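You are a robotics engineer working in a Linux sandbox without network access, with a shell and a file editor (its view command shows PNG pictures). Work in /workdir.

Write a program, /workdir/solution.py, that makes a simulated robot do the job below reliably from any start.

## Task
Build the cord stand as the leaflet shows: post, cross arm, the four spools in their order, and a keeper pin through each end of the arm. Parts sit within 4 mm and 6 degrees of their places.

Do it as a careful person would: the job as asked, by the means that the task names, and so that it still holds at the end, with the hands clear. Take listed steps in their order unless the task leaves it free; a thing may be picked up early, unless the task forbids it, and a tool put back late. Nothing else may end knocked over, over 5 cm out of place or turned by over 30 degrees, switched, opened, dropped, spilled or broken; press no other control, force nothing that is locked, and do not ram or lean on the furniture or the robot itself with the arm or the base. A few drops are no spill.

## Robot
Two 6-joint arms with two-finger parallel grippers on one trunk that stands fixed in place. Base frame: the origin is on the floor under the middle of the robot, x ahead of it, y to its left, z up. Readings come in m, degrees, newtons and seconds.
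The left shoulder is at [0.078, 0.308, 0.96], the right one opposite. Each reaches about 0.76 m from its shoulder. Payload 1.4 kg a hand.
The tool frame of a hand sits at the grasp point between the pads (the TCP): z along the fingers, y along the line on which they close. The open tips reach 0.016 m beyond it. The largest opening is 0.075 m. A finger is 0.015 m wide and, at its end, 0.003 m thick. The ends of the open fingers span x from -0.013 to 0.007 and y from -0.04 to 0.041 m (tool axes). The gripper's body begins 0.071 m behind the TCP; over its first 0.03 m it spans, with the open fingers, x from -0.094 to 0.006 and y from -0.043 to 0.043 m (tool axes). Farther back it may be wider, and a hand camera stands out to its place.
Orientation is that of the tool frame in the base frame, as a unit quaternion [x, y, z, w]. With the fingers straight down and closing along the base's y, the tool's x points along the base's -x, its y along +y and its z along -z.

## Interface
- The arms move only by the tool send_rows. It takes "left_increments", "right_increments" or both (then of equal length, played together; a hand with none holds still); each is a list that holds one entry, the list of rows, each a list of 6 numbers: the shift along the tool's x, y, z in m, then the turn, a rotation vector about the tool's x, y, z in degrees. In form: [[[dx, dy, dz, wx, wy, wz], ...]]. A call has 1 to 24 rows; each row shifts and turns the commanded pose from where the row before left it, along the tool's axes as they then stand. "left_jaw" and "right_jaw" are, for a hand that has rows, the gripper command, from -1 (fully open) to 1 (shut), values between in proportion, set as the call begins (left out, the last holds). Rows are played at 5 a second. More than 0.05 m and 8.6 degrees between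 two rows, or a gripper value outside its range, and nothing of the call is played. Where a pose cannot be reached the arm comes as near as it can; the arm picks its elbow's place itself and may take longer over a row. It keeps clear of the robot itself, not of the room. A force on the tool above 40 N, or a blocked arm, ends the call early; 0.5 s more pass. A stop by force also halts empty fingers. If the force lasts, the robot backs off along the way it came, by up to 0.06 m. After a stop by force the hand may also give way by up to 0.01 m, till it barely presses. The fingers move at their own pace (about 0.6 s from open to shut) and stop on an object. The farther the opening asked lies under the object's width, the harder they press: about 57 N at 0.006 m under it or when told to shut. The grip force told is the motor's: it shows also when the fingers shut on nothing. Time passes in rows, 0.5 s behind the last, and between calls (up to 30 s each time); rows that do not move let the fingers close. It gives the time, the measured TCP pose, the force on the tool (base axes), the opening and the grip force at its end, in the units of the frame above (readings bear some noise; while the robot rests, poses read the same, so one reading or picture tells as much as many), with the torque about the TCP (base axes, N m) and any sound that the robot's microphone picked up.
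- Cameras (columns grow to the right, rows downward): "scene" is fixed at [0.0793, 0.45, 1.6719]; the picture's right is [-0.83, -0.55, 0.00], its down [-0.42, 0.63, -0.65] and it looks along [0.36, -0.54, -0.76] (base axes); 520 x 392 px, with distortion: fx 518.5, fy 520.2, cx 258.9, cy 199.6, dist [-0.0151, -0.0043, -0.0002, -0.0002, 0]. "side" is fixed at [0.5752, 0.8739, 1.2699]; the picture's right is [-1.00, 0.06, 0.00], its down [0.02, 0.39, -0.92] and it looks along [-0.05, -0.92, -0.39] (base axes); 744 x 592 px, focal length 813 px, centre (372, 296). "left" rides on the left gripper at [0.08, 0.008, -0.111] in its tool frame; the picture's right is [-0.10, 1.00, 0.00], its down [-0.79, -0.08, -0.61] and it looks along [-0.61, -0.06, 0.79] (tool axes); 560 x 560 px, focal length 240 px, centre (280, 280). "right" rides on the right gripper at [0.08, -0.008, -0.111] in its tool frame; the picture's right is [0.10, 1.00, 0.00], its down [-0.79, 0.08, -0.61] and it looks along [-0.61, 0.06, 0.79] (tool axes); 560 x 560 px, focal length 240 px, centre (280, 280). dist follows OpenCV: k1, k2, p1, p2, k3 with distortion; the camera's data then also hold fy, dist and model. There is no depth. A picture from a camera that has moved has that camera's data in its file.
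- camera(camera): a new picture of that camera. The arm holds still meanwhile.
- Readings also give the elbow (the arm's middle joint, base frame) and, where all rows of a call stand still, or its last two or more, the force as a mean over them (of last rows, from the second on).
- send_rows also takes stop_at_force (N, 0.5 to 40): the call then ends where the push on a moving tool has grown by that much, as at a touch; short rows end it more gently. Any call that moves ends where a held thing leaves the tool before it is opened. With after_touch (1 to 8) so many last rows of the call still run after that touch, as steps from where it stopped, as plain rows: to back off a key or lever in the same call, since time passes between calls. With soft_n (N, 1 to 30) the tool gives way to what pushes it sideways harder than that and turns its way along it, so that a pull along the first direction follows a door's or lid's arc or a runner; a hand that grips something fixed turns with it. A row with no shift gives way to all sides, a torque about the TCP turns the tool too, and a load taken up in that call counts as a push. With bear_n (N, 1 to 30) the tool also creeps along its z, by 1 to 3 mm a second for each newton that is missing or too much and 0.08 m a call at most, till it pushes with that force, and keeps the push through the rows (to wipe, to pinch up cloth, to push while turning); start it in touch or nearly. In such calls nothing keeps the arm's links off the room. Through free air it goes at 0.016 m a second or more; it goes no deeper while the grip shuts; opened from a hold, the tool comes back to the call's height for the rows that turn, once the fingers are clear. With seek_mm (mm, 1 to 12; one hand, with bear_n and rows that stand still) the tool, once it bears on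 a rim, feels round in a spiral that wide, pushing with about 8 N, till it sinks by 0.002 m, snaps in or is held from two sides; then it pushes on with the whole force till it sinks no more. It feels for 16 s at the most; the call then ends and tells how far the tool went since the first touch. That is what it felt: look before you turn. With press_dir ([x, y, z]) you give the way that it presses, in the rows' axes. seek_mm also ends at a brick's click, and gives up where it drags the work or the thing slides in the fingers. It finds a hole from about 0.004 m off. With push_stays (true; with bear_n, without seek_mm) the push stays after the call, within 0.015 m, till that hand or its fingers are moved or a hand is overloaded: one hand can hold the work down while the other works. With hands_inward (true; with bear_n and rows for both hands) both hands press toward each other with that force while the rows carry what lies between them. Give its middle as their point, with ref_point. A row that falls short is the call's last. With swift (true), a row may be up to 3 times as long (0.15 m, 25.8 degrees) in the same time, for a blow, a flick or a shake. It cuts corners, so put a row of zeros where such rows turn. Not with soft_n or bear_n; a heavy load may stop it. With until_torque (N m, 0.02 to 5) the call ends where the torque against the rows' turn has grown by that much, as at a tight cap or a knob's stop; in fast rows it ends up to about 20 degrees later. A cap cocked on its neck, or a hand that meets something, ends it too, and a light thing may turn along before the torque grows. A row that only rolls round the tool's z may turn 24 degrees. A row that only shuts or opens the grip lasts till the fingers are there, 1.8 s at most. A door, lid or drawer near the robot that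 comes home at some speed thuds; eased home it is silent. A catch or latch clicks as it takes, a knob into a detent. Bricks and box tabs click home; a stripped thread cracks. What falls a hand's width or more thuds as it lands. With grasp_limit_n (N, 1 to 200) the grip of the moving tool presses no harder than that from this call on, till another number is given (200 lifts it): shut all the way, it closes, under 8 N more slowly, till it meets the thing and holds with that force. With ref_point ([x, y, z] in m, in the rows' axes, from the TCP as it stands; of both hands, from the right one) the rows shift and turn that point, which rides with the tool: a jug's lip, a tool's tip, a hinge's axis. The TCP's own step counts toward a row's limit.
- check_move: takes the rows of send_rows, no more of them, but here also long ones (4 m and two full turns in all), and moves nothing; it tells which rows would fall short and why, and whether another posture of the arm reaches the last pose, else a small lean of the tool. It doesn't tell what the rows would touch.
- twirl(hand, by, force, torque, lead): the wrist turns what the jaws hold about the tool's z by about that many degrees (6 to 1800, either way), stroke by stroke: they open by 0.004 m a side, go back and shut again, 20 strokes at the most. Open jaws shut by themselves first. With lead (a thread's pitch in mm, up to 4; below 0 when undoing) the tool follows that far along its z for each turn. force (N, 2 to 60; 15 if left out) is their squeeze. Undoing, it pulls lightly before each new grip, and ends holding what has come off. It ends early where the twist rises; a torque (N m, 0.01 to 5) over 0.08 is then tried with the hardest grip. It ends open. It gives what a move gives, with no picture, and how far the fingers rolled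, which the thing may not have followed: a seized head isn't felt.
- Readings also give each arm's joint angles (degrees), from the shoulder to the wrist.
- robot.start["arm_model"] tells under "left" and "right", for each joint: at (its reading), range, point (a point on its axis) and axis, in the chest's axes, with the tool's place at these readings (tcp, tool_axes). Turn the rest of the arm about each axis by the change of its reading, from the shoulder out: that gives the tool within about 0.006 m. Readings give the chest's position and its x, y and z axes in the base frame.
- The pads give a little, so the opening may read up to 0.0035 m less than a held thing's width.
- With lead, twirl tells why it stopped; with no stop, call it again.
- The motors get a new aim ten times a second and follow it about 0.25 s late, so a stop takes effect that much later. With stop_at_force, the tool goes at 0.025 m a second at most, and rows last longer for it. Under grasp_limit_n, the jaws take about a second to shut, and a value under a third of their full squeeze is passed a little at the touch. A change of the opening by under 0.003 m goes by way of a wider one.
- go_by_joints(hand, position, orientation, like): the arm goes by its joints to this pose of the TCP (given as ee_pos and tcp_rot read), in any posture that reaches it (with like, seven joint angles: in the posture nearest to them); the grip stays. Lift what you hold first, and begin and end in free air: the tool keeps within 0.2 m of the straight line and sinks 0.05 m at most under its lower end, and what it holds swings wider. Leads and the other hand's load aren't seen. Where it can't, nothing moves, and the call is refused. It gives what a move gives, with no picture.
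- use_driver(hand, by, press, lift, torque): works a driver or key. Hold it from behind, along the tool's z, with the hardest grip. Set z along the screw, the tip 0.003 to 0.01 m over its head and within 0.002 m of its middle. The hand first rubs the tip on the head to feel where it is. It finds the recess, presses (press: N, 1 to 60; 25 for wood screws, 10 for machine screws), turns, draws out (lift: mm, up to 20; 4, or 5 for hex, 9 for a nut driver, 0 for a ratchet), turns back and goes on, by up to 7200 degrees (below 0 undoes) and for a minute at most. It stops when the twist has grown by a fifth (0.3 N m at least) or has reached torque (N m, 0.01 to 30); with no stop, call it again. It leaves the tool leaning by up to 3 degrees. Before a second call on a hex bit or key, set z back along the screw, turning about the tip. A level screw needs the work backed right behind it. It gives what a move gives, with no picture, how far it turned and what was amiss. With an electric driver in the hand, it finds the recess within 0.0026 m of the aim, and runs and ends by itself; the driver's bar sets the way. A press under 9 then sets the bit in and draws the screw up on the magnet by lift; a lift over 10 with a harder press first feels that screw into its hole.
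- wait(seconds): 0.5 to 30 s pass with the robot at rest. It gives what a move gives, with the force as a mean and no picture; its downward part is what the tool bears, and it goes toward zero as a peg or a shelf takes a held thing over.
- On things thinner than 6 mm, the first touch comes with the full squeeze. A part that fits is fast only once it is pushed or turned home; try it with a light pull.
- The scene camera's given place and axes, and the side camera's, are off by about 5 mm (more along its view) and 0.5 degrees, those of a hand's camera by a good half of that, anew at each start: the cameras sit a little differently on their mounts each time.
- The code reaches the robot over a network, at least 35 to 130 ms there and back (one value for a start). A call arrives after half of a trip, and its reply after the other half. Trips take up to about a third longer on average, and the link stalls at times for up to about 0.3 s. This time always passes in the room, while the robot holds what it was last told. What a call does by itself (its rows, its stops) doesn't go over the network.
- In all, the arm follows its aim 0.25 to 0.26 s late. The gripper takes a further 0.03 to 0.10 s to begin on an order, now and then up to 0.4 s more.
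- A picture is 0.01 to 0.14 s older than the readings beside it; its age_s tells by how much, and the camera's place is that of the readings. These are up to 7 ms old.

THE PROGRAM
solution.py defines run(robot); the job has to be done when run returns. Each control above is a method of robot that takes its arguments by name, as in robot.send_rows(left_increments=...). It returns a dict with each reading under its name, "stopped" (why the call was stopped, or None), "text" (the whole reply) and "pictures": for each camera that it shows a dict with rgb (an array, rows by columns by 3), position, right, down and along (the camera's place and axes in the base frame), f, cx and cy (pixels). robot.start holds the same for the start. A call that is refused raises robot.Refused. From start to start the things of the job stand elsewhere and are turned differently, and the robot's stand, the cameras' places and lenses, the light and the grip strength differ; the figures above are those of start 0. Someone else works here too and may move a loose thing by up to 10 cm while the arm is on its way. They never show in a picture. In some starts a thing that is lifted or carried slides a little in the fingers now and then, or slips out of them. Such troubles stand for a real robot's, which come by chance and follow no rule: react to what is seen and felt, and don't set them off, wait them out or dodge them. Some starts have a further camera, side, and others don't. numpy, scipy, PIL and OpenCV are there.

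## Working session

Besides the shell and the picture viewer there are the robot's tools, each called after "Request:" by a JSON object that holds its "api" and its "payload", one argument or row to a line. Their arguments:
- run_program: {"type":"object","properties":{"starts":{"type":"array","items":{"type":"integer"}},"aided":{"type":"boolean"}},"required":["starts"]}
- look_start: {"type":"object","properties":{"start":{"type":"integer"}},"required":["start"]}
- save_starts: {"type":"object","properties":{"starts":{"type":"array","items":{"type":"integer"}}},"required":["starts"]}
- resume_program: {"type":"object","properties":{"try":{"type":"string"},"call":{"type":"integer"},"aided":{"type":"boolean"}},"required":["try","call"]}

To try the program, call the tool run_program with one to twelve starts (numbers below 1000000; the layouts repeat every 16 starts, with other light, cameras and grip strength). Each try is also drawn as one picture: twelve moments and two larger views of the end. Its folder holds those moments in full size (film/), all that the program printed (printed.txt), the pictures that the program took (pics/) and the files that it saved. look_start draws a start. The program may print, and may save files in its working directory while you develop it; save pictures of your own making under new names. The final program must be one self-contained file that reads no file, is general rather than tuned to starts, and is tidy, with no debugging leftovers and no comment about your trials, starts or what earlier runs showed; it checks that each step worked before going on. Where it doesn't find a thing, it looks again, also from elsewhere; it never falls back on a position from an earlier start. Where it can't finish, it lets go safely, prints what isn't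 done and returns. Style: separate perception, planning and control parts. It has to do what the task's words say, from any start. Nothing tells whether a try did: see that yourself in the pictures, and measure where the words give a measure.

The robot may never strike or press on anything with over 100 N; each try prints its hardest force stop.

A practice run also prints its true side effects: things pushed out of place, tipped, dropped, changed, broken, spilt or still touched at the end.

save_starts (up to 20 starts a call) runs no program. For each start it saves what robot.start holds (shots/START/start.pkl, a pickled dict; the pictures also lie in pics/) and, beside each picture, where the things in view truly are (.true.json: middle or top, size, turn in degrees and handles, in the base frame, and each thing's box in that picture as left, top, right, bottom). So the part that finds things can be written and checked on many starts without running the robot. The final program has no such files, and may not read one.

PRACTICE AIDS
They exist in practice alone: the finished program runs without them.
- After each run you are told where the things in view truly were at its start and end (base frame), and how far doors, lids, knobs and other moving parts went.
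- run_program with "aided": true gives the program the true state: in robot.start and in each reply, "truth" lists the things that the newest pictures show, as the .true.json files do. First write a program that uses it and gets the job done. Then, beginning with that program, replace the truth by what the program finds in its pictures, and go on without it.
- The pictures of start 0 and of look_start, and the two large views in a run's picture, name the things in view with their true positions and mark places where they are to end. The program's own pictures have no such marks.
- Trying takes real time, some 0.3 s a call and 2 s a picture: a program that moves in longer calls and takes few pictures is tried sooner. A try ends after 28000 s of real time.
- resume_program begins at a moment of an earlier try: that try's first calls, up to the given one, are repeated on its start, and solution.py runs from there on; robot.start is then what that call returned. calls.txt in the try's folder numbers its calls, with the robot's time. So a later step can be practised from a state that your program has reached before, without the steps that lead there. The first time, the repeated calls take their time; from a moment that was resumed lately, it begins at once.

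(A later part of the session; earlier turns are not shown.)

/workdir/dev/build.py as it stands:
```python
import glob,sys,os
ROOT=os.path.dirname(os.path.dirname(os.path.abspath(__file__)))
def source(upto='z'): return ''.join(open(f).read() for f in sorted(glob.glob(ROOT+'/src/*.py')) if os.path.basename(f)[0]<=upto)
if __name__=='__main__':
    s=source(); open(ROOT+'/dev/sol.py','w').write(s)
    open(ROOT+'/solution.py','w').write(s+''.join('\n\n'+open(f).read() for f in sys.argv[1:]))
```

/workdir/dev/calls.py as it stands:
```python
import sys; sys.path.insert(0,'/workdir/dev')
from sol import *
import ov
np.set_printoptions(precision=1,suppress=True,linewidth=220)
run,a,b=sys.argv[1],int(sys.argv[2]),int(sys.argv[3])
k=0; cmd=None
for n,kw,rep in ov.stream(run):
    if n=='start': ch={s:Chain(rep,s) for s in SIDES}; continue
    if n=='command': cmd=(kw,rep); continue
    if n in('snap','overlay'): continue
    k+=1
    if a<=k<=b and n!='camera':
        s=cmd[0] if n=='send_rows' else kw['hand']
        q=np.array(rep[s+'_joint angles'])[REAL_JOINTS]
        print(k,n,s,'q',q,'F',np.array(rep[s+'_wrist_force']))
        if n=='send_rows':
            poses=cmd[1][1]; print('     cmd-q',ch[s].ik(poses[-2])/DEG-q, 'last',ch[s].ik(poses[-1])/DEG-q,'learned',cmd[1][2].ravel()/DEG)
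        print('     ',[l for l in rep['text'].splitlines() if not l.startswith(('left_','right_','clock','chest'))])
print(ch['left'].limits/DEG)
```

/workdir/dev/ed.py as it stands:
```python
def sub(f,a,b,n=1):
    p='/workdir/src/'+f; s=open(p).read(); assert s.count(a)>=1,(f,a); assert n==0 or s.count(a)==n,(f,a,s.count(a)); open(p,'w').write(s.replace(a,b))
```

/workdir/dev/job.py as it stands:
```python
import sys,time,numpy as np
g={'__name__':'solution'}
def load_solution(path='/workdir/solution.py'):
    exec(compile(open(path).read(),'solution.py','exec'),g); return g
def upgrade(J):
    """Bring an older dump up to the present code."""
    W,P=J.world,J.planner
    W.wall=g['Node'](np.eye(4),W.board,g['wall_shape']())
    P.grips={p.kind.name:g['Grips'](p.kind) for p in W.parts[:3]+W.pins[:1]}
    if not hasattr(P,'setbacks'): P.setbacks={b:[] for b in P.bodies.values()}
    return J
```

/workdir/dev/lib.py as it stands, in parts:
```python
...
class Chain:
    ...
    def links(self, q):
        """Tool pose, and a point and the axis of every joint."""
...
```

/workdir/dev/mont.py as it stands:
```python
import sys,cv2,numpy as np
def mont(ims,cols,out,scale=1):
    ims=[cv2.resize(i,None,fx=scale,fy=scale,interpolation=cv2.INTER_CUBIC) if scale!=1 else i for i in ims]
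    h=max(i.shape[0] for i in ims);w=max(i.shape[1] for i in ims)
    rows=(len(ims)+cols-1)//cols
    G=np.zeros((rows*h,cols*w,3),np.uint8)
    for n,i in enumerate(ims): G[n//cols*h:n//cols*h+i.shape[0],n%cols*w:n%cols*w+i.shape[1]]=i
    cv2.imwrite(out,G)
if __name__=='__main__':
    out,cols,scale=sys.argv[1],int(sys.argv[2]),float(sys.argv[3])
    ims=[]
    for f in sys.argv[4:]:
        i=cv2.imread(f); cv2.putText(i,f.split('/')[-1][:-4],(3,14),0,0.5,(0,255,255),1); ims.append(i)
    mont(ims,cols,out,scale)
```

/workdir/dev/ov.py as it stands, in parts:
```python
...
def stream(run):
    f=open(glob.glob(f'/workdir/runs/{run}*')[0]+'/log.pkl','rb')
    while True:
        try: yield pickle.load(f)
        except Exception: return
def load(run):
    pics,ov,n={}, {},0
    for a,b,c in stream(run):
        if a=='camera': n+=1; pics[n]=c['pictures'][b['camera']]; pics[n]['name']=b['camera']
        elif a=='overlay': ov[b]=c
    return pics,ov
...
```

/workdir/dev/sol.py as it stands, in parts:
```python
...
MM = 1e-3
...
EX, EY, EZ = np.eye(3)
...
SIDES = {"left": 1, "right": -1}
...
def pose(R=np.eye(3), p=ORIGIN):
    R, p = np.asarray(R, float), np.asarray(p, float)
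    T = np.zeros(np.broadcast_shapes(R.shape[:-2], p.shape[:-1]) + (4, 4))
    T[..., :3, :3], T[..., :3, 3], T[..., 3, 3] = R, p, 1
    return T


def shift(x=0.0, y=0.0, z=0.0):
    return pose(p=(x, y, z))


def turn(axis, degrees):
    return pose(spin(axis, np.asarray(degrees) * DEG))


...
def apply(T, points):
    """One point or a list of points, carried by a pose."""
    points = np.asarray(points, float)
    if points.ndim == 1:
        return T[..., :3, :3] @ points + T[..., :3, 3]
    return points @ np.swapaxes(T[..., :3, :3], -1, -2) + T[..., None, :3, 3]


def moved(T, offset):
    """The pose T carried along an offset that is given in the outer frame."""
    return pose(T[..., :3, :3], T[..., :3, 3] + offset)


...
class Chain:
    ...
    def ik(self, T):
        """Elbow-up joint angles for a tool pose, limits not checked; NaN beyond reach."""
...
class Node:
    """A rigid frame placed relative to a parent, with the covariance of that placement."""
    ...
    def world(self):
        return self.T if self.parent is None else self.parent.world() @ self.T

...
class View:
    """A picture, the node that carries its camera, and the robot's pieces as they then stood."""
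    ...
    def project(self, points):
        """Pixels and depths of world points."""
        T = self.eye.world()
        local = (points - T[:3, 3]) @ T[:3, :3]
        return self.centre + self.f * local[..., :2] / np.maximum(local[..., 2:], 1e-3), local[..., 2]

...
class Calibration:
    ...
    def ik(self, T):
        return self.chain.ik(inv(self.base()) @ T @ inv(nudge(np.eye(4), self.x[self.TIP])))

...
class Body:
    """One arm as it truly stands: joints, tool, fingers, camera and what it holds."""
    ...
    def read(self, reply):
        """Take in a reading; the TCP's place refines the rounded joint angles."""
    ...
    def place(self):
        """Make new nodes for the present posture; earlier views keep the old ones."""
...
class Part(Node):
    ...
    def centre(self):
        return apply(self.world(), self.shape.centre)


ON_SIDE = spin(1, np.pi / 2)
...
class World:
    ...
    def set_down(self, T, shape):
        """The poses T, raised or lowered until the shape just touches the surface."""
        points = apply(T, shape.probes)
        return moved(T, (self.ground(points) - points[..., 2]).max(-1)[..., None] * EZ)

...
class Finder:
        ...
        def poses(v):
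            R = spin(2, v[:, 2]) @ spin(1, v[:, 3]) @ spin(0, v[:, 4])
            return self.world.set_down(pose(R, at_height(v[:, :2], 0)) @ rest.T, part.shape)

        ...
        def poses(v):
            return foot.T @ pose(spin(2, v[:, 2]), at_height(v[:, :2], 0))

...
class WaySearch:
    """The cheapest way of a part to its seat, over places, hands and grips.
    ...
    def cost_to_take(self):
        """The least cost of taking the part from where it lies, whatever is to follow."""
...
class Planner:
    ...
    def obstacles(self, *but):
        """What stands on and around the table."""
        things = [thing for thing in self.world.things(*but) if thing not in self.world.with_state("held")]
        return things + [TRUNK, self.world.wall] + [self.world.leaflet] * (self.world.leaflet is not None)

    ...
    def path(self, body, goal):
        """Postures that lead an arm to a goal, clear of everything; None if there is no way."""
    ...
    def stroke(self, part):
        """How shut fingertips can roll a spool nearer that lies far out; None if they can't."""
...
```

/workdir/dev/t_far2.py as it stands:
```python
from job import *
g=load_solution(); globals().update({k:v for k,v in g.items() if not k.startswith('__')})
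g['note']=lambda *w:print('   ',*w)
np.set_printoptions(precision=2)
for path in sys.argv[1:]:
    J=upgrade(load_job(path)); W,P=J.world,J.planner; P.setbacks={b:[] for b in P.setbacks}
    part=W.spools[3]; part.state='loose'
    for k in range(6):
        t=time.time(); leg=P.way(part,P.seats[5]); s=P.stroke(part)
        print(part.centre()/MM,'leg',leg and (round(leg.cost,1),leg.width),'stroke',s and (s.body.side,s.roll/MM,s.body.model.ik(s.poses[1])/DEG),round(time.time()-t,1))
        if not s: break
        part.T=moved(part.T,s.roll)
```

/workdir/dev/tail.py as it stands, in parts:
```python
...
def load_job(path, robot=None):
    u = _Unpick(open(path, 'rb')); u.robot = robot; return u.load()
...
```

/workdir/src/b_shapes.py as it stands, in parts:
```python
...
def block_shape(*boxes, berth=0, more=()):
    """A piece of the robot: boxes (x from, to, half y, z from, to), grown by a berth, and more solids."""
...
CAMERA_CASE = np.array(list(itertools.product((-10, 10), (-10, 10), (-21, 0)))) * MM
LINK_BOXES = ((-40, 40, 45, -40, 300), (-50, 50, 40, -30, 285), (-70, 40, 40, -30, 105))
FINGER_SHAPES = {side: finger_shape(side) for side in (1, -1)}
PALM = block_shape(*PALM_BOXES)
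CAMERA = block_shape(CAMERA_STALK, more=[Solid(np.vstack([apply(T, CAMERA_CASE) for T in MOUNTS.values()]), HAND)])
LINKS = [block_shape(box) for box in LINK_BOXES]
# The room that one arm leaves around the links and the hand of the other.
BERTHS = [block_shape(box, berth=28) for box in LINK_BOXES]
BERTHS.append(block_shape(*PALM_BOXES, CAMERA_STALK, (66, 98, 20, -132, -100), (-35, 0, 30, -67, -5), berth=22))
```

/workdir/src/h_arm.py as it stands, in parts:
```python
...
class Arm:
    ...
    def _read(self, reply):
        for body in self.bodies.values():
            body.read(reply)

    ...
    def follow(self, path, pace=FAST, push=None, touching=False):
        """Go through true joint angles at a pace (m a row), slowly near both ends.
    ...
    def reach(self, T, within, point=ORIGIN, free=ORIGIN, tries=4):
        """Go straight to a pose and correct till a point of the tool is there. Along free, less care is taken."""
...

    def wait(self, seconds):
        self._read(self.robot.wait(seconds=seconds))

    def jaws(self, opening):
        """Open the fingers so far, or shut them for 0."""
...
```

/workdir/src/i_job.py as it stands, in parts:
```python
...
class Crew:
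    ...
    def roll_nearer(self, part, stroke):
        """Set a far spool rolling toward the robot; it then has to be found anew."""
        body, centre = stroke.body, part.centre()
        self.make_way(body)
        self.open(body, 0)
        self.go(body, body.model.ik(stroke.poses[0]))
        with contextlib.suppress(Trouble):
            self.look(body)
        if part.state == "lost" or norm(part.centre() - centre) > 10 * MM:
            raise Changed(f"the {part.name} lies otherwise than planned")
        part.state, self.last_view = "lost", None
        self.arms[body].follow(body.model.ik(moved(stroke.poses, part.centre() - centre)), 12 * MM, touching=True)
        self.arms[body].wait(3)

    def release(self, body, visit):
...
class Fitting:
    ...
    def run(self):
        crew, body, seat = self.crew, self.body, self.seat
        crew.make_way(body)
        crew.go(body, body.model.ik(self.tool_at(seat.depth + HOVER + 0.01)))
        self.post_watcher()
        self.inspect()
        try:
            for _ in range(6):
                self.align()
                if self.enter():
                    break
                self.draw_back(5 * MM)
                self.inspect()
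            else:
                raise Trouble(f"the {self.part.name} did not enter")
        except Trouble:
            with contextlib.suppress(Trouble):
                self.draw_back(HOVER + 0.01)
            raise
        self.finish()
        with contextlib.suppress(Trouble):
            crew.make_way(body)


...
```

```bash
cd /workdir; cut -c1-200 runs/017_start64/notes.txt | grep -vE "look (scene|side)" | head -70; python dev/ov.py 017_start64 3 4 7 8 11 12
```

```text
[  2    0s p02] find green spool  True [ 251.8 -104.9   15.8]
[  2    0s p02] RESULT post [ 0.  -0.1  0.  -0.2  0.1  0.1]
[  2    0s p02] RESULT cross arm [ 0.1 -0.7  0.9 -0.   0.2 -0.7]
[  2    0s p02] RESULT red spool [-1.7 -0.1  0.3 -0.2 -0.2 -0. ]
[  2    0s p02] RESULT black spool [ 1.5  0.   0.7 -0.2 -0.2  0. ]
[  2    0s p02] RESULT blue spool [-2.3  0.5  0.9  0.2 -0.5 -0. ]
[  5  497s p03] look right True 0.0 6 [-0.  0.  0. -0. -0.  0.]
[  5  497s p03]       measure green spool loose 0.94 530 [ 1.5 -0.8  0.6 -1.6 -2.   0. ]
[ 10  507s p05] find green spool  True [249.1 -98.1  16.1]
[ 13  516s p06] look right True 0.0 0 [0. 0. 0. 0. 0. 0.]
[ 13  516s p06]       measure green spool loose 0.92 577 [ 0.8 -0.5  0.7 -0.4 -2.9  0. ]
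[ 18  526s p08] find green spool  True [248.4 -92.5  15.7]
[ 20  532s p09] look right True 0.0 0 [0. 0. 0. 0. 0. 0.]
[ 20  532s p09]       measure green spool loose 0.96 516 [ 0.  -1.1  1.2 -0.1 -2.5 -0. ]
[ 25  542s p11] find green spool  True [237.8 -76.   15.7]
[ 27  548s p12] look right True 0.0 0 [0. 0. 0. 0. 0. 0.]
[ 29  555s p12]    roundabout
[ 30  560s p12] ANCHOR [ 0.   1.8  0.1 -0.1 -0.1 -0. ]
[ 32  560s p14] find green spool  True [241.7 -79.   15.1]
[ 35  567s p15] look right True 0.0 0 [0. 0. 0. 0. 0. 0.]
[ 37  574s p15]    roundabout
[ 40  577s p17] find green spool  True [242.6 -78.5  15.1]
[ 42  582s p18] look right True 0.0 0 [0. 0. 0. 0. 0. 0.]
[ 44  590s p18]    roundabout
[ 47  592s p20] find green spool  True [242.2 -74.6  16.7]
[ 49  598s p21] look right True 0.0 0 [0. 0. 0. 0. 0. 0.]
[ 49  598s p21]       measure green spool loose 0.92 536 [ 1.1 -0.3  0.4 -0.3 -3.4  0. ]
[ 51  606s p21]    roundabout
[ 52  611s p21] ANCHOR [ 0.1  2.3 -0.1  0.4  0.  -0.1]
[ 54  611s p23] find green spool  True [242.5 -75.   15.2]
[ 57  618s p24] look right True 0.0 0 [0. 0. 0. 0. 0. 0.]
[ 59  625s p24]    roundabout
[ 60  630s p24] ANCHOR [ 0.1  2.2  0.4 -0.1  0.1 -0.1]
[ 62  630s p26] find green spool  True [244.8 -75.9  15.7]
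[ 65  637s p27] look right True 0.0 0 [0. 0. 0. 0. 0. 0.]
[ 67  645s p27]    roundabout
[ 70  650s p29] find green spool  True [244.  -71.3  16.5]
[ 72  655s p30] look right True 0.0 0 [0. 0. 0. 0. 0. 0.]
[ 72  655s p30]       measure green spool loose 0.94 551 [ 2.1 -1.  -0.2 -1.3 -2.9  0. ]
[ 74  662s p30]    roundabout
[ 77  668s p32] find green spool  True [232.9 -54.4  15.3]
[ 77  668s p32] TROUBLE the green spool can't be reached
[ 79  668s p34] find green spool  True [232.9 -54.4  15.2]
[ 79  668s p34] TROUBLE the green spool can't be reached
[ 81  668s p36] find green spool  True [233.  -54.   15.9]
[ 81  668s p36] TROUBLE the green spool can't be reached
[ 83  668s p38] find green spool  True [233.  -54.1  15.6]
[ 83  668s p38] TROUBLE the green spool can't be reached
[ 85  668s p40] find green spool  True [232.8 -54.5  15. ]
[ 85  668s p40] TROUBLE the green spool can't be reached
[ 87  668s p42] find green spool  True [232.9 -54.1  15.7]
[ 87  668s p42] TROUBLE the green spool can't be reached
[ 89  668s p44] find green spool  True [232.8 -54.6  15. ]
[ 89  668s p44] TROUBLE the green spool can't be reached
[ 91  668s p46] find green spool  True [232.9 -54.3  15.3]
[ 91  668s p46] TROUBLE the green spool can't be reached
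[ 93  668s p48] find green spool  True [232.9 -54.4  15.3]
[ 93  668s p48] TROUBLE the green spool can't be reached
[ 95  668s p50] find green spool  True [232.9 -54.3  15.5]
[ 95  668s p50] TROUBLE the green spool can't be reached
[ 97  668s p52] find green spool  True [232.9 -54.5  15.3]
[ 97  668s p52] TROUBLE the green spool can't be reached
[ 99  668s p54] find green spool  True [232.8 -54.5  15.3]
[ 99  668s p54] TROUBLE the green spool can't be reached
[101  668s p56] find green spool  True [232.9 -54.4  15.3]
[101  668s p56] TROUBLE the green spool can't be reached
[103  717s p56] END cpu 65.39
```

View /workdir/runs/017_start64/film.png

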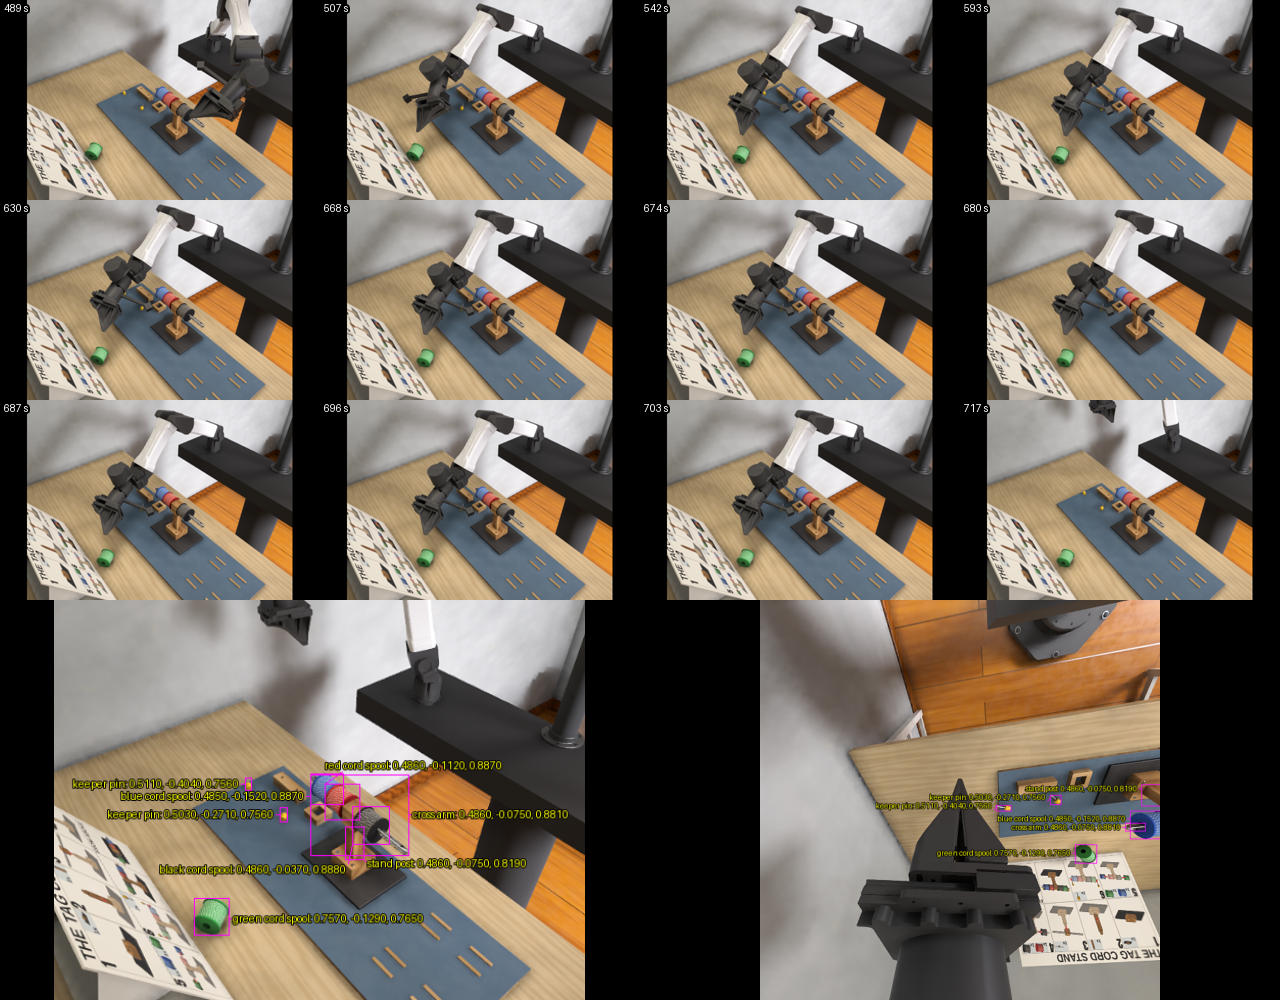

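```bash
cd /workdir; python dev/calls.py 017_start64 25 31 | grep -v "joints allow"; python dev/ov.py 017_start64 13,260,196,130 14,372,296,200 -p
```

```text
26 send_rows right q [  3.7  80.3  49.4 -15.8  72.6  80.2] F [0.5 1.  0.2]
     cmd-q [-0.4  1.7 -1.6 -0.9 -0.7 -0.4] last [ 0.  -0.4 -0.3  0.4  0.   0.2] learned [-0.   0.2 -0.7  0.2 -0.2  0.   0.   0.5  0.1  0.7  0.  -0.1]
28 send_rows right q [  7.6  74.5  61.6 -22.4  76.2  81.8] F [-1.2  0.2 -0.8]
     cmd-q [ 0.5 -2.   1.1  1.   0.8  0.6] last [ 0.  -0.  -0.2 -0.3  0.1  0.1] learned [-0.   0.2 -0.6  0.2 -0.1  0.   0.   0.4  0.1  0.6  0.  -0.1]Traceback (most recent call last):
  File "/workdir/dev/calls.py", line 13, in <module>
    s=cmd[0] if n=='send_rows' else kw['hand']
                                    ~~^^^^^^^^
KeyError: 'hand'
```

View /workdir/v/ov.png

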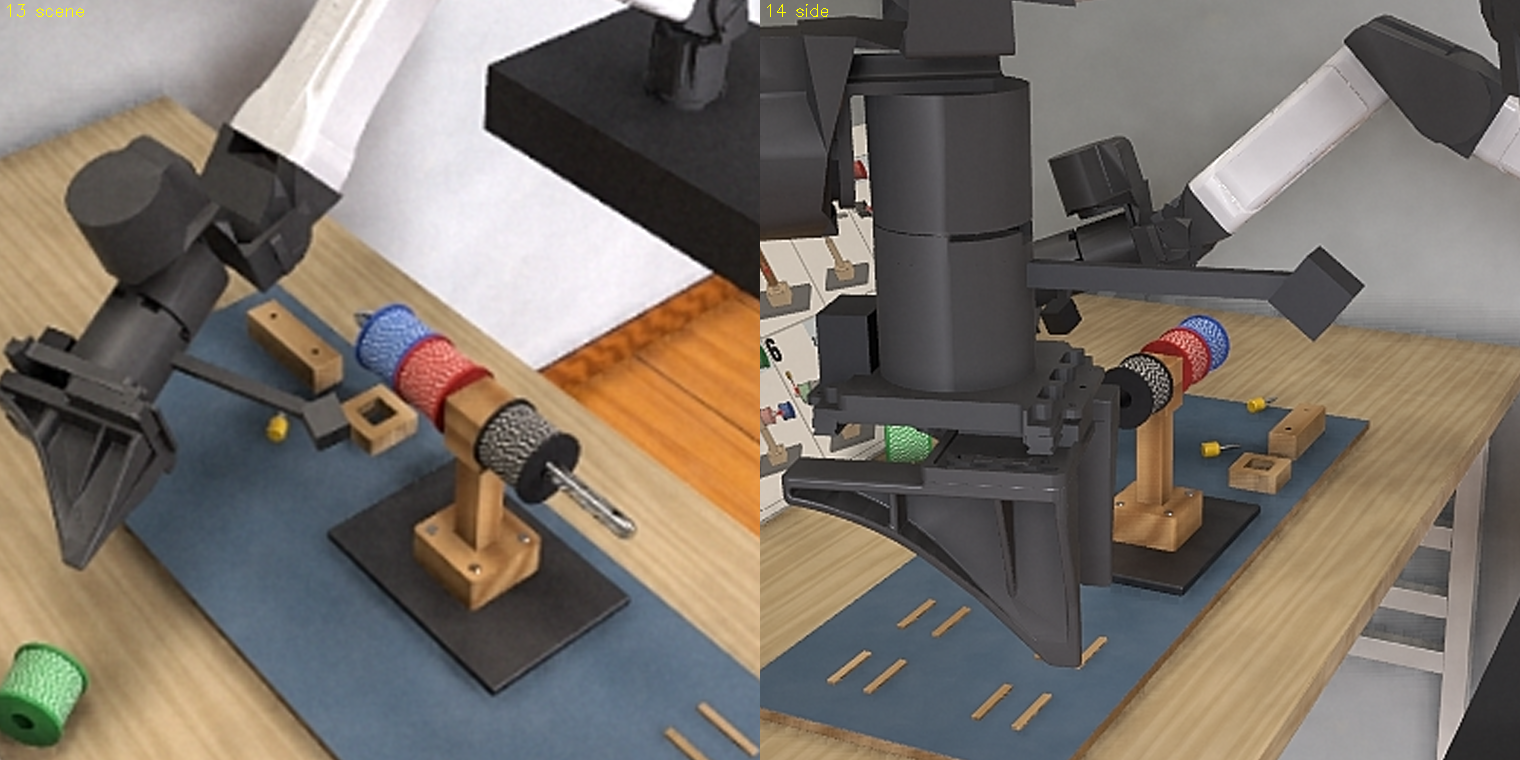

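```bash
cd /workdir; cat dev/wire.py; cat > dev/wire2.py <<'E'
"""links overlay on fixed-camera pictures: wire2.py RUN n,x,y,r ..."""
import sys; sys.path.insert(0,'/workdir/dev')
from sol import *
import ov,pickle
from mont import mont
start=None; pics={}; n=0
for a,b,c in ov.stream(sys.argv[1]):
    if a=='start': start=c
    if a=='camera': n+=1; pics[n]=(b['camera'],c)
    if a in('send_rows','wait','go_by_joints','start'): last=c
    if a=='camera': pics[n]+=(last,)
ims=[]
for arg in sys.argv[2:]:
    n,x,y,r=map(int,arg.split(',')); name,c,last=pics[n]; p=dict(c['pictures'][name]); p['rgb']=cv2.imdecode(p['rgb'],1)
    eye=Node(pose(np.column_stack([p['right'],p['down'],p['along']]),p['position'])); v=View(p,eye,[]); s=760/(2*r)
    M=np.array([[s,0,380-x*s],[0,s,380-y*s]]); im=cv2.warpAffine(np.uint8(v.rgb)[...,::-1].copy(),M,(760,760),flags=cv2.INTER_CUBIC)
    for side in SIDES:
        B=Body(start,side); B.read(last)
        for node,col in zip(B.links+[B.palm],[(0,255,0),(0,0,255),(255,0,0),(0,255,255)]):
            for so in node.shape.solids:
                P=v.project(apply(node.world(),so.hull.points))[0]*s+M[:,2]; cv2.polylines(im,[cv2.convexHull(np.int32(P))],True,col,1,cv2.LINE_AA)
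            if node in B.links:
                P=np.int32(v.project(apply(node.world(),np.outer([0,.05,.1,.15,.2,.25] if node is not B.links[2] else [0,.074],EZ)))[0]*s+M[:,2])
                for q in P: cv2.circle(im,q,2,col,-1)
    ims.append(im)
mont(ims,2,'/workdir/v/ov.png')
E
python dev/wire2.py 017_start64 14,450,190,150 13,250,120,100 34,450,190,150 33,250,120,100
```

```text
from snap import *
def wire(view,im,node,M,col,shape=None):
    for s in (shape or node.shape).solids:
        P=s.hull.points; p,d=view.project(apply(node.world(),P))
        if d.min()<.03: continue
        h=cv2.convexHull(np.float32(p*M[0]+M[1]))[:,0]; cv2.polylines(im,[np.int32(h*16)],True,col,1,cv2.LINE_AA,4)
if __name__=='__main__':
  ims=[]; seen=[]
  for run in sys.argv[1:]:
    L=Log(run)
    for d in L.snaps:
        for k,(n,eye,t0,robot) in enumerate(d['views']):
            if L.pics[n]['name'] not in SIDES: continue
            T=[T for T,j in robot if j==6][0]; rel=inv(T)@eye; loc=apply(inv(eye),apply(T,(.085,0,-.118)))
            if loc[2]>.05 and norm(loc)<.36 and np.abs(loc[:2]/loc[2]).max()<1.05 and loc[1]/loc[2]<.2 and all(norm(rel[:3,3]-r)>.07 for r in seen):
                seen.append(rel[:3,3]); W,V,p=L.load(d); v=V[k]; c=v.project(apply(T,(.06,0,-.118)))[0]; r=240*.075/loc[2]; s=200/r
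                im=cv2.warpAffine(np.uint8(255*(v.rgb/255)**.6)[...,::-1].copy(),np.array([[s,0,200-c[0]*s],[0,s,200-c[1]*s]]),(400,400),flags=cv2.INTER_CUBIC)
                for node in v.robot[:7]:
                    if node.shape is CAMERA: wire(v,im,node,(s,200-c*s),(0,255,0))
                cv2.putText(im,f'{run[-2:]} {n} {L.pics[n]["name"]} {np.round(unit(rel[:3,3]-(.085,0,-.118)),1)}',(4,16),0,.5,(0,255,255),1); ims.append(im)
  mont(ims[:16],4,'/workdir/v/ov.png'); print(len(ims))
```

View /workdir/v/ov.png

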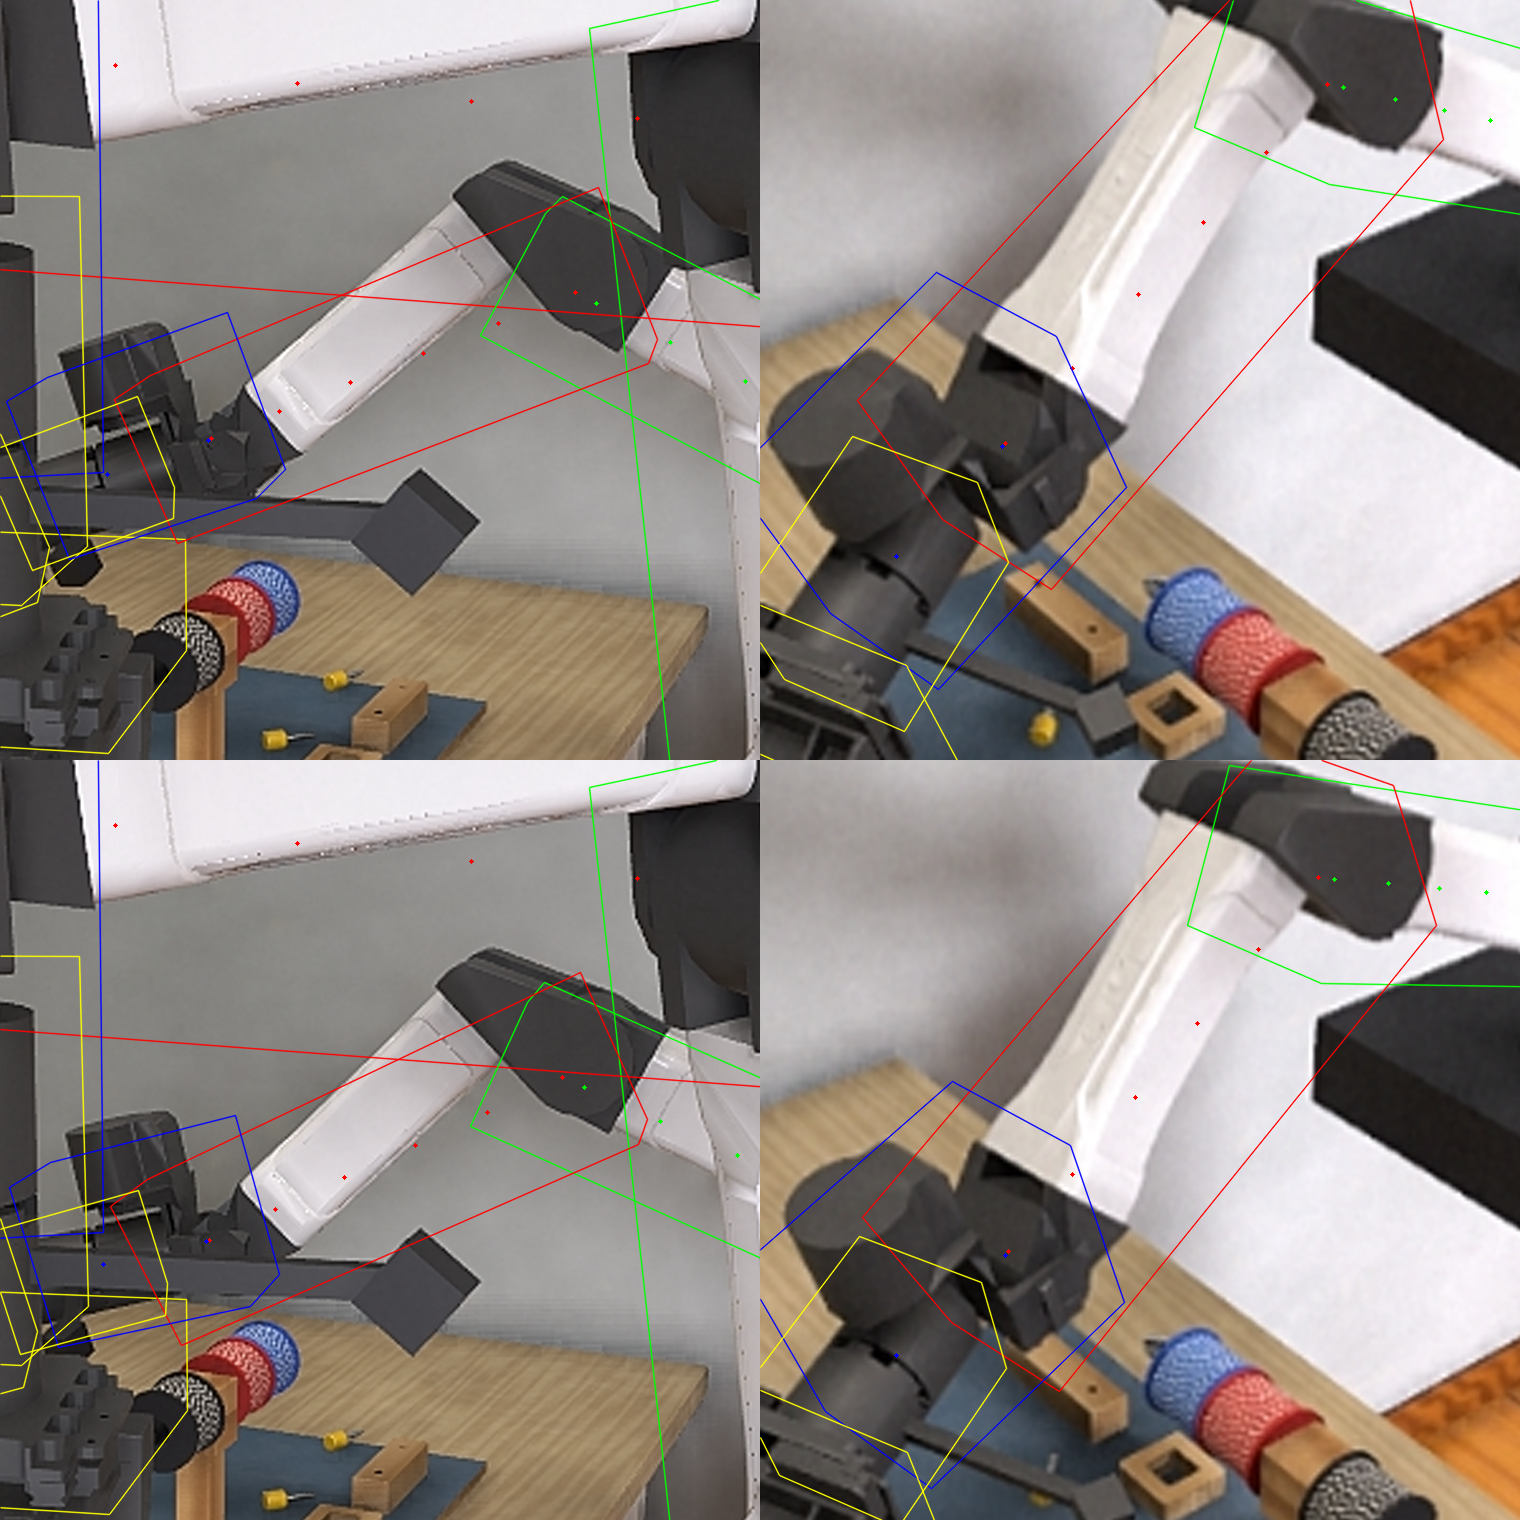

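```bash
cd /workdir/dev; python - <<'E'
from ed import sub
sub('b_shapes.py','''LINK_BOXES = ((-40, 40, 45, -40, 300), (-50, 50, 40, -30, 285), (-70, 40, 40, -30, 105))
''','''LINK_BOXES = ([(-40, 40, 45, -40, 300)],
              [(-90, 38, 40, -35, 70), (-78, 14, 38, 70, 165), (-48, 32, 42, 165, 284)],
              [(-78, 33, 40, -30, 108)])
''')
sub('b_shapes.py','LINKS = [block_shape(box) for box in LINK_BOXES]','LINKS = [block_shape(*boxes) for boxes in LINK_BOXES]')
sub('b_shapes.py','BERTHS = [block_shape(box, berth=28) for box in LINK_BOXES]','BERTHS = [block_shape(*boxes, berth=28) for boxes in LINK_BOXES]')
E
cd ..; python dev/build.py dev/tail.py; python - <<'E'
import sys; sys.path.insert(0,'/workdir/dev')
import ov
for run in ('015_start54','015_start63','015_start64','014_start68'):
    pics,_=ov.load(run); print(run,[(n,p['name']) for n,p in pics.items() if p['name']=='side'])
E
python dev/wire2.py 015_start63 72,430,230,230 84,430,230,230 115,430,230,230 114,300,160,170
```

```text
015_start54 [(2, 'side'), (35, 'side'), (38, 'side'), (42, 'side'), (46, 'side'), (50, 'side'), (54, 'side'), (57, 'side'), (61, 'side'), (65, 'side')]
015_start63 [(2, 'side'), (10, 'side'), (72, 'side'), (84, 'side'), (98, 'side'), (115, 'side')]
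015_start64 [(2, 'side'), (26, 'side'), (44, 'side'), (86, 'side'), (88, 'side'), (90, 'side'), (92, 'side'), (94, 'side'), (96, 'side'), (98, 'side'), (100, 'side'), (102, 'side')]
014_start68 [(2, 'side'), (40, 'side'), (62, 'side')]
```

View /workdir/v/ov.png

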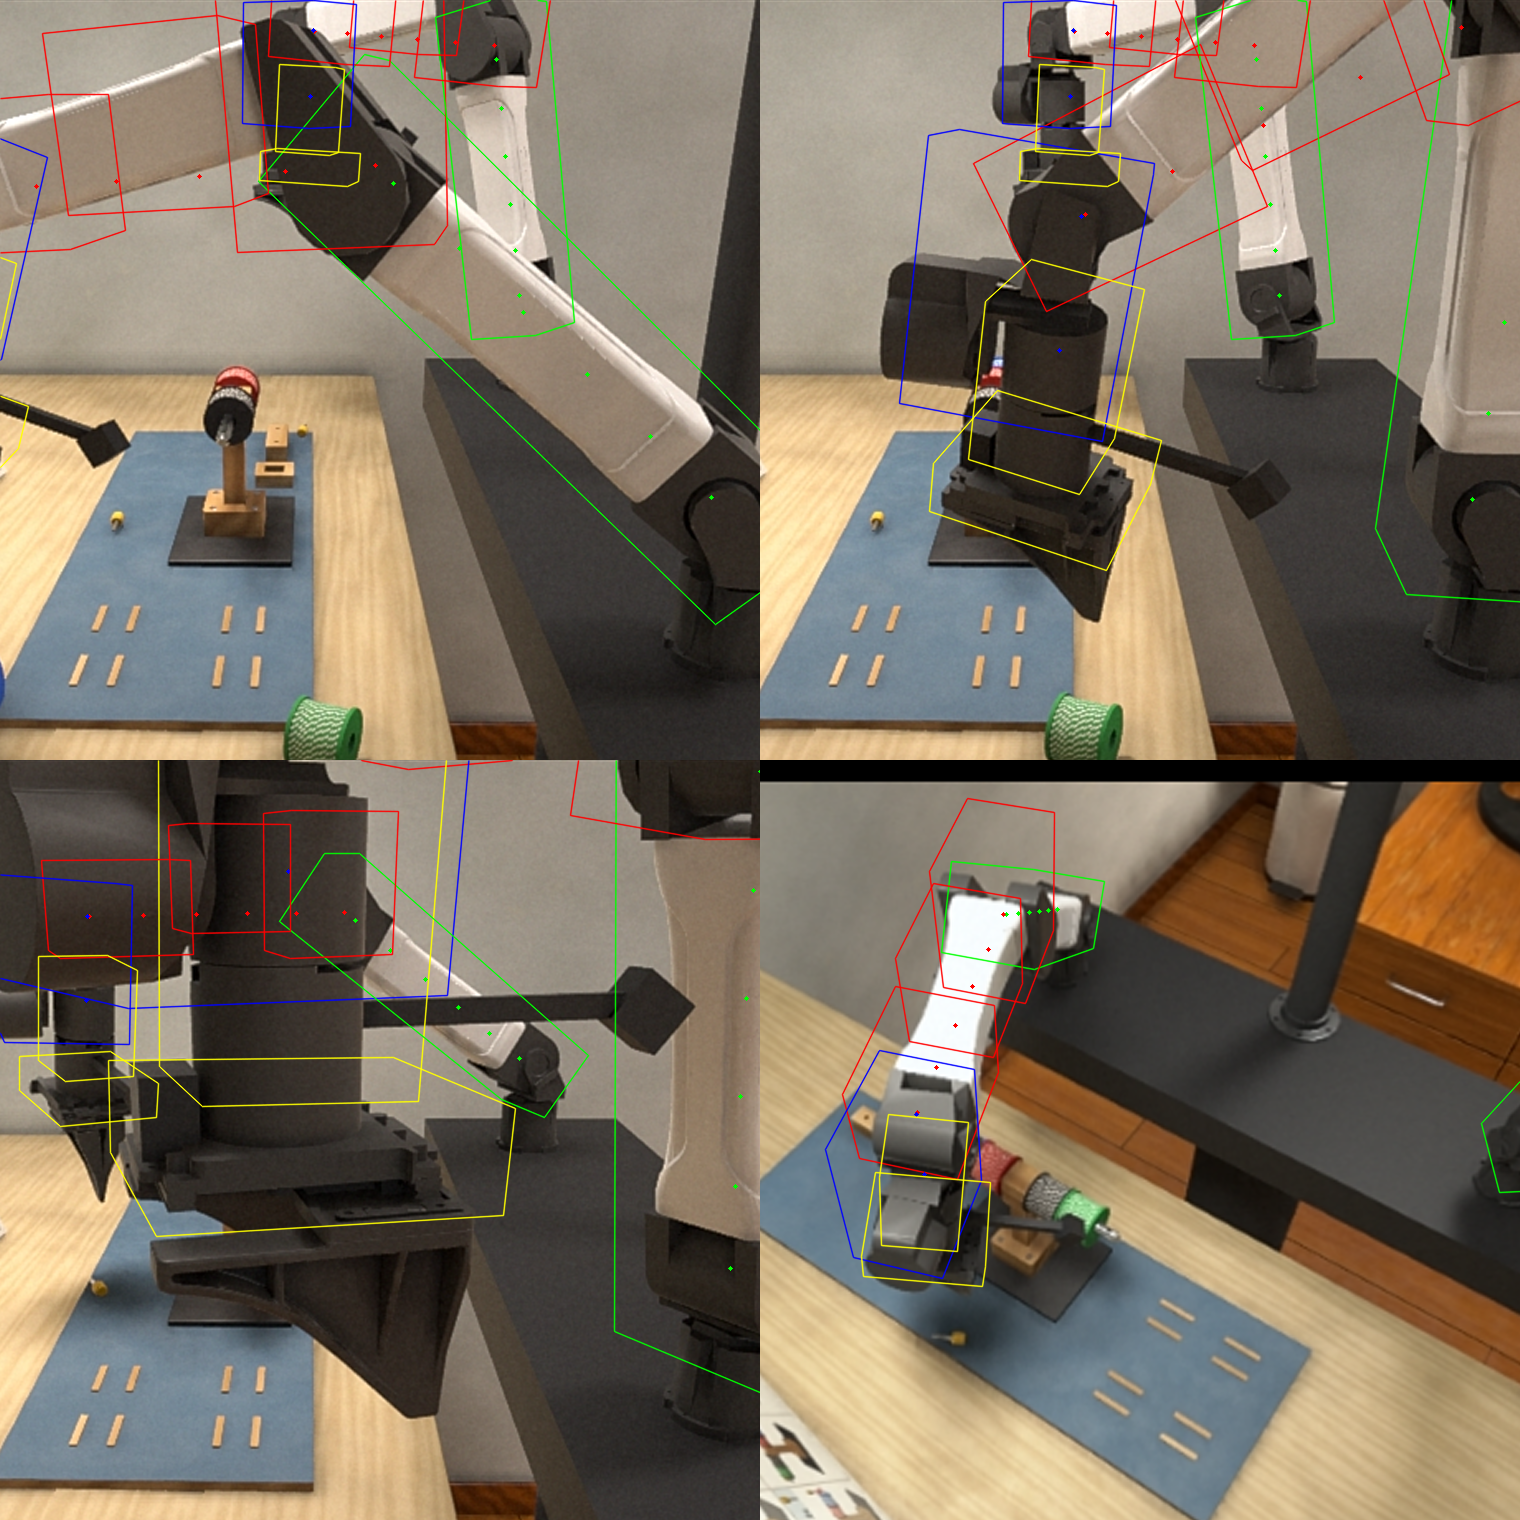

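```bash
cd /workdir/dev; python - <<'E'
from ed import sub
sub('b_shapes.py','[(-78, 33, 40, -30, 108)]','[(-30, 33, 40, -30, 35), (-88, 33, 36, 35, 108)]')
sub('h_arm.py','''    def wait(self, seconds):
        self._read(self.robot.wait(seconds=seconds))

''','')
sub('i_job.py','''        part.state, self.last_view = "lost", None
        self.arms[body].follow(body.model.ik(moved(stroke.poses, part.centre() - centre)), 12 * MM, touching=True)
        self.arms[body].wait(3)
''','''        poses = moved(stroke.poses, part.centre() - centre)
        self.arms[body].reach(poses[0], 2 * MM, tries=2)
        part.state, self.last_view = "lost", None
        self.arms[body].follow(body.model.ik(poses[1:]), 3 * MM, touching=True)
''')
sub('i_job.py','"""Set a far spool rolling toward the robot; it then has to be found anew."""','"""Roll a far spool toward the robot; it then has to be found anew."""')
E
cd ..; python dev/build.py dev/tail.py; cat >> dev/job.py <<'E'
def renew(J):
    for b in J.planner.bodies.values(): b.place()
    J.planner.setbacks={b:[] for b in J.planner.setbacks}; return J
E
sed -i 's/J=upgrade(load_job(path))/J=renew(upgrade(load_job(path)))/; s/range(6)/range(9)/' dev/t_far2.py; python dev/t_far2.py /workdir/runs/015_start64/job_244_t.pkl; cat > dev/t_zone.py <<'E'
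from job import *
g=load_solution(); globals().update({k:v for k,v in g.items() if not k.startswith('__')})
J=renew(upgrade(load_job('/workdir/runs/015_start64/job_244_t.pkl'))); W,P=J.world,J.planner; part=W.spools[3]; part.state='loose'
for yaw in map(int,sys.argv[1:]):
    print('yaw',yaw)
    for x in (.25,.22,.19,.16):
        row=''
        for y in np.arange(.3,-.31,-.05):
            part.T=W.set_down(W.board.T@shift(x,y)@turn(2,yaw)@pose(ON_SIDE),part.shape); obs=P.obstacles(part)
            c=WaySearch(P,part,P.seats[5],obs,obs).cost_to_take(); s=P.stroke(part) if c>8 else None
            row+=f"{'  -' if c==np.inf else format(c,'3.0f')}{'s' if s else ' '}"
        print(x,row,flush=True)
E
(OMP_NUM_THREADS=1 python dev/t_zone.py 90 60 > v/z1.txt & OMP_NUM_THREADS=1 python dev/t_zone.py 30 135 > v/z2.txt; wait); cat v/z1.txt v/z2.txt
```

```text
[ 781.54 -181.39  759.84] leg None stroke ('right', array([-13.55,  21.17,  -0.  ]), array([  0.75,  88.32,  40.12, -16.16,  70.41,  82.55])) 1.6
[ 767.99 -160.22  759.84] leg None stroke ('right', array([-13.55,  21.17,  -0.  ]), array([ 9.44, 79.74, 39.28,  7.43, 98.07, 65.92])) 1.3
[ 754.44 -139.05  759.84] leg None stroke ('right', array([-13.55,  21.17,  -0.  ]), array([ 10.3 ,  76.79,  44.79,   7.4 ,  68.27, -76.14])) 1.7
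[ 740.89 -117.88  759.84] leg None stroke ('right', array([-13.55,  21.17,  -0.  ]), array([ 13.77,  75.67,  44.21,   6.81,  79.07, -37.65])) 1.9
[727.35 -96.72 759.84] leg None stroke ('right', array([-13.55,  21.17,  -0.  ]), array([ 13.07,  75.09,  44.74,   9.49,  67.36, -46.88])) 2.7
[713.8  -75.55 759.84] leg None stroke ('right', array([-13.55,  21.17,  -0.  ]), array([16.15, 76.  , 40.41, 24.9 , 95.45, 97.06])) 3.4
[700.25 -54.38 759.84] leg (np.float64(14.1), np.float64(0.044)) stroke ('right', array([-13.55,  21.17,  -0.  ]), array([ 19.14,  73.67,  43.93,  21.23,  71.85, -78.87])) 6.4
[686.7  -33.21 759.84] leg (np.float64(10.8), np.float64(0.044)) stroke None 1.6
yaw 90
0.25   8   8s  9s  -s  -   -   -   -   -s  9s  9s  9s  9s
0.22   3   7   7   8  10s  -   -   9s  8   7   7   4   7 
0.19   2   2   2   5   8  10s  8   4   2   2   2   2   2 
0.16   1   1   2   2   4   6   6   4   2   2   1   1   2 
yaw 60
0.25   8   8s 10s 10s  -   -   -   -   -s  8s  8s  8s  8s
0.22   4   5   7   8  10s  -   -   -s  9s  7   5   5   5 
0.19   1   2   2   4   8  10s  8   3   3   3   3   3   2 
0.16   1   2   2   2   2   9   3   3   3   2   2   1   2 
yaw 30
0.25   8   8  10s  -s  -   -   -   -   -s  -s  -s 10s 10s
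0.22   3   3   7   8  12s  -s  -s  -s  -s  8   4   4   4 
0.19   2   3   3   3   8  11s  -s  8   3   2   2   3   2 
0.16   1   1   3   3   4  11s  4   2   1   1   1   1   1 
yaw 135
0.25   7   8s  -s  -s  -s  -   -   -   -s 10s 10s  8s 10s
0.22   3   3   7   -s  -s  -s  -  15s  9s  7   4   4   4 
0.19   1   2   3   3   -s  -s  8   7   3   3   3   3   3 
0.16   0   1   1   3   3  10   4   2   2   2   2   1   1 
```

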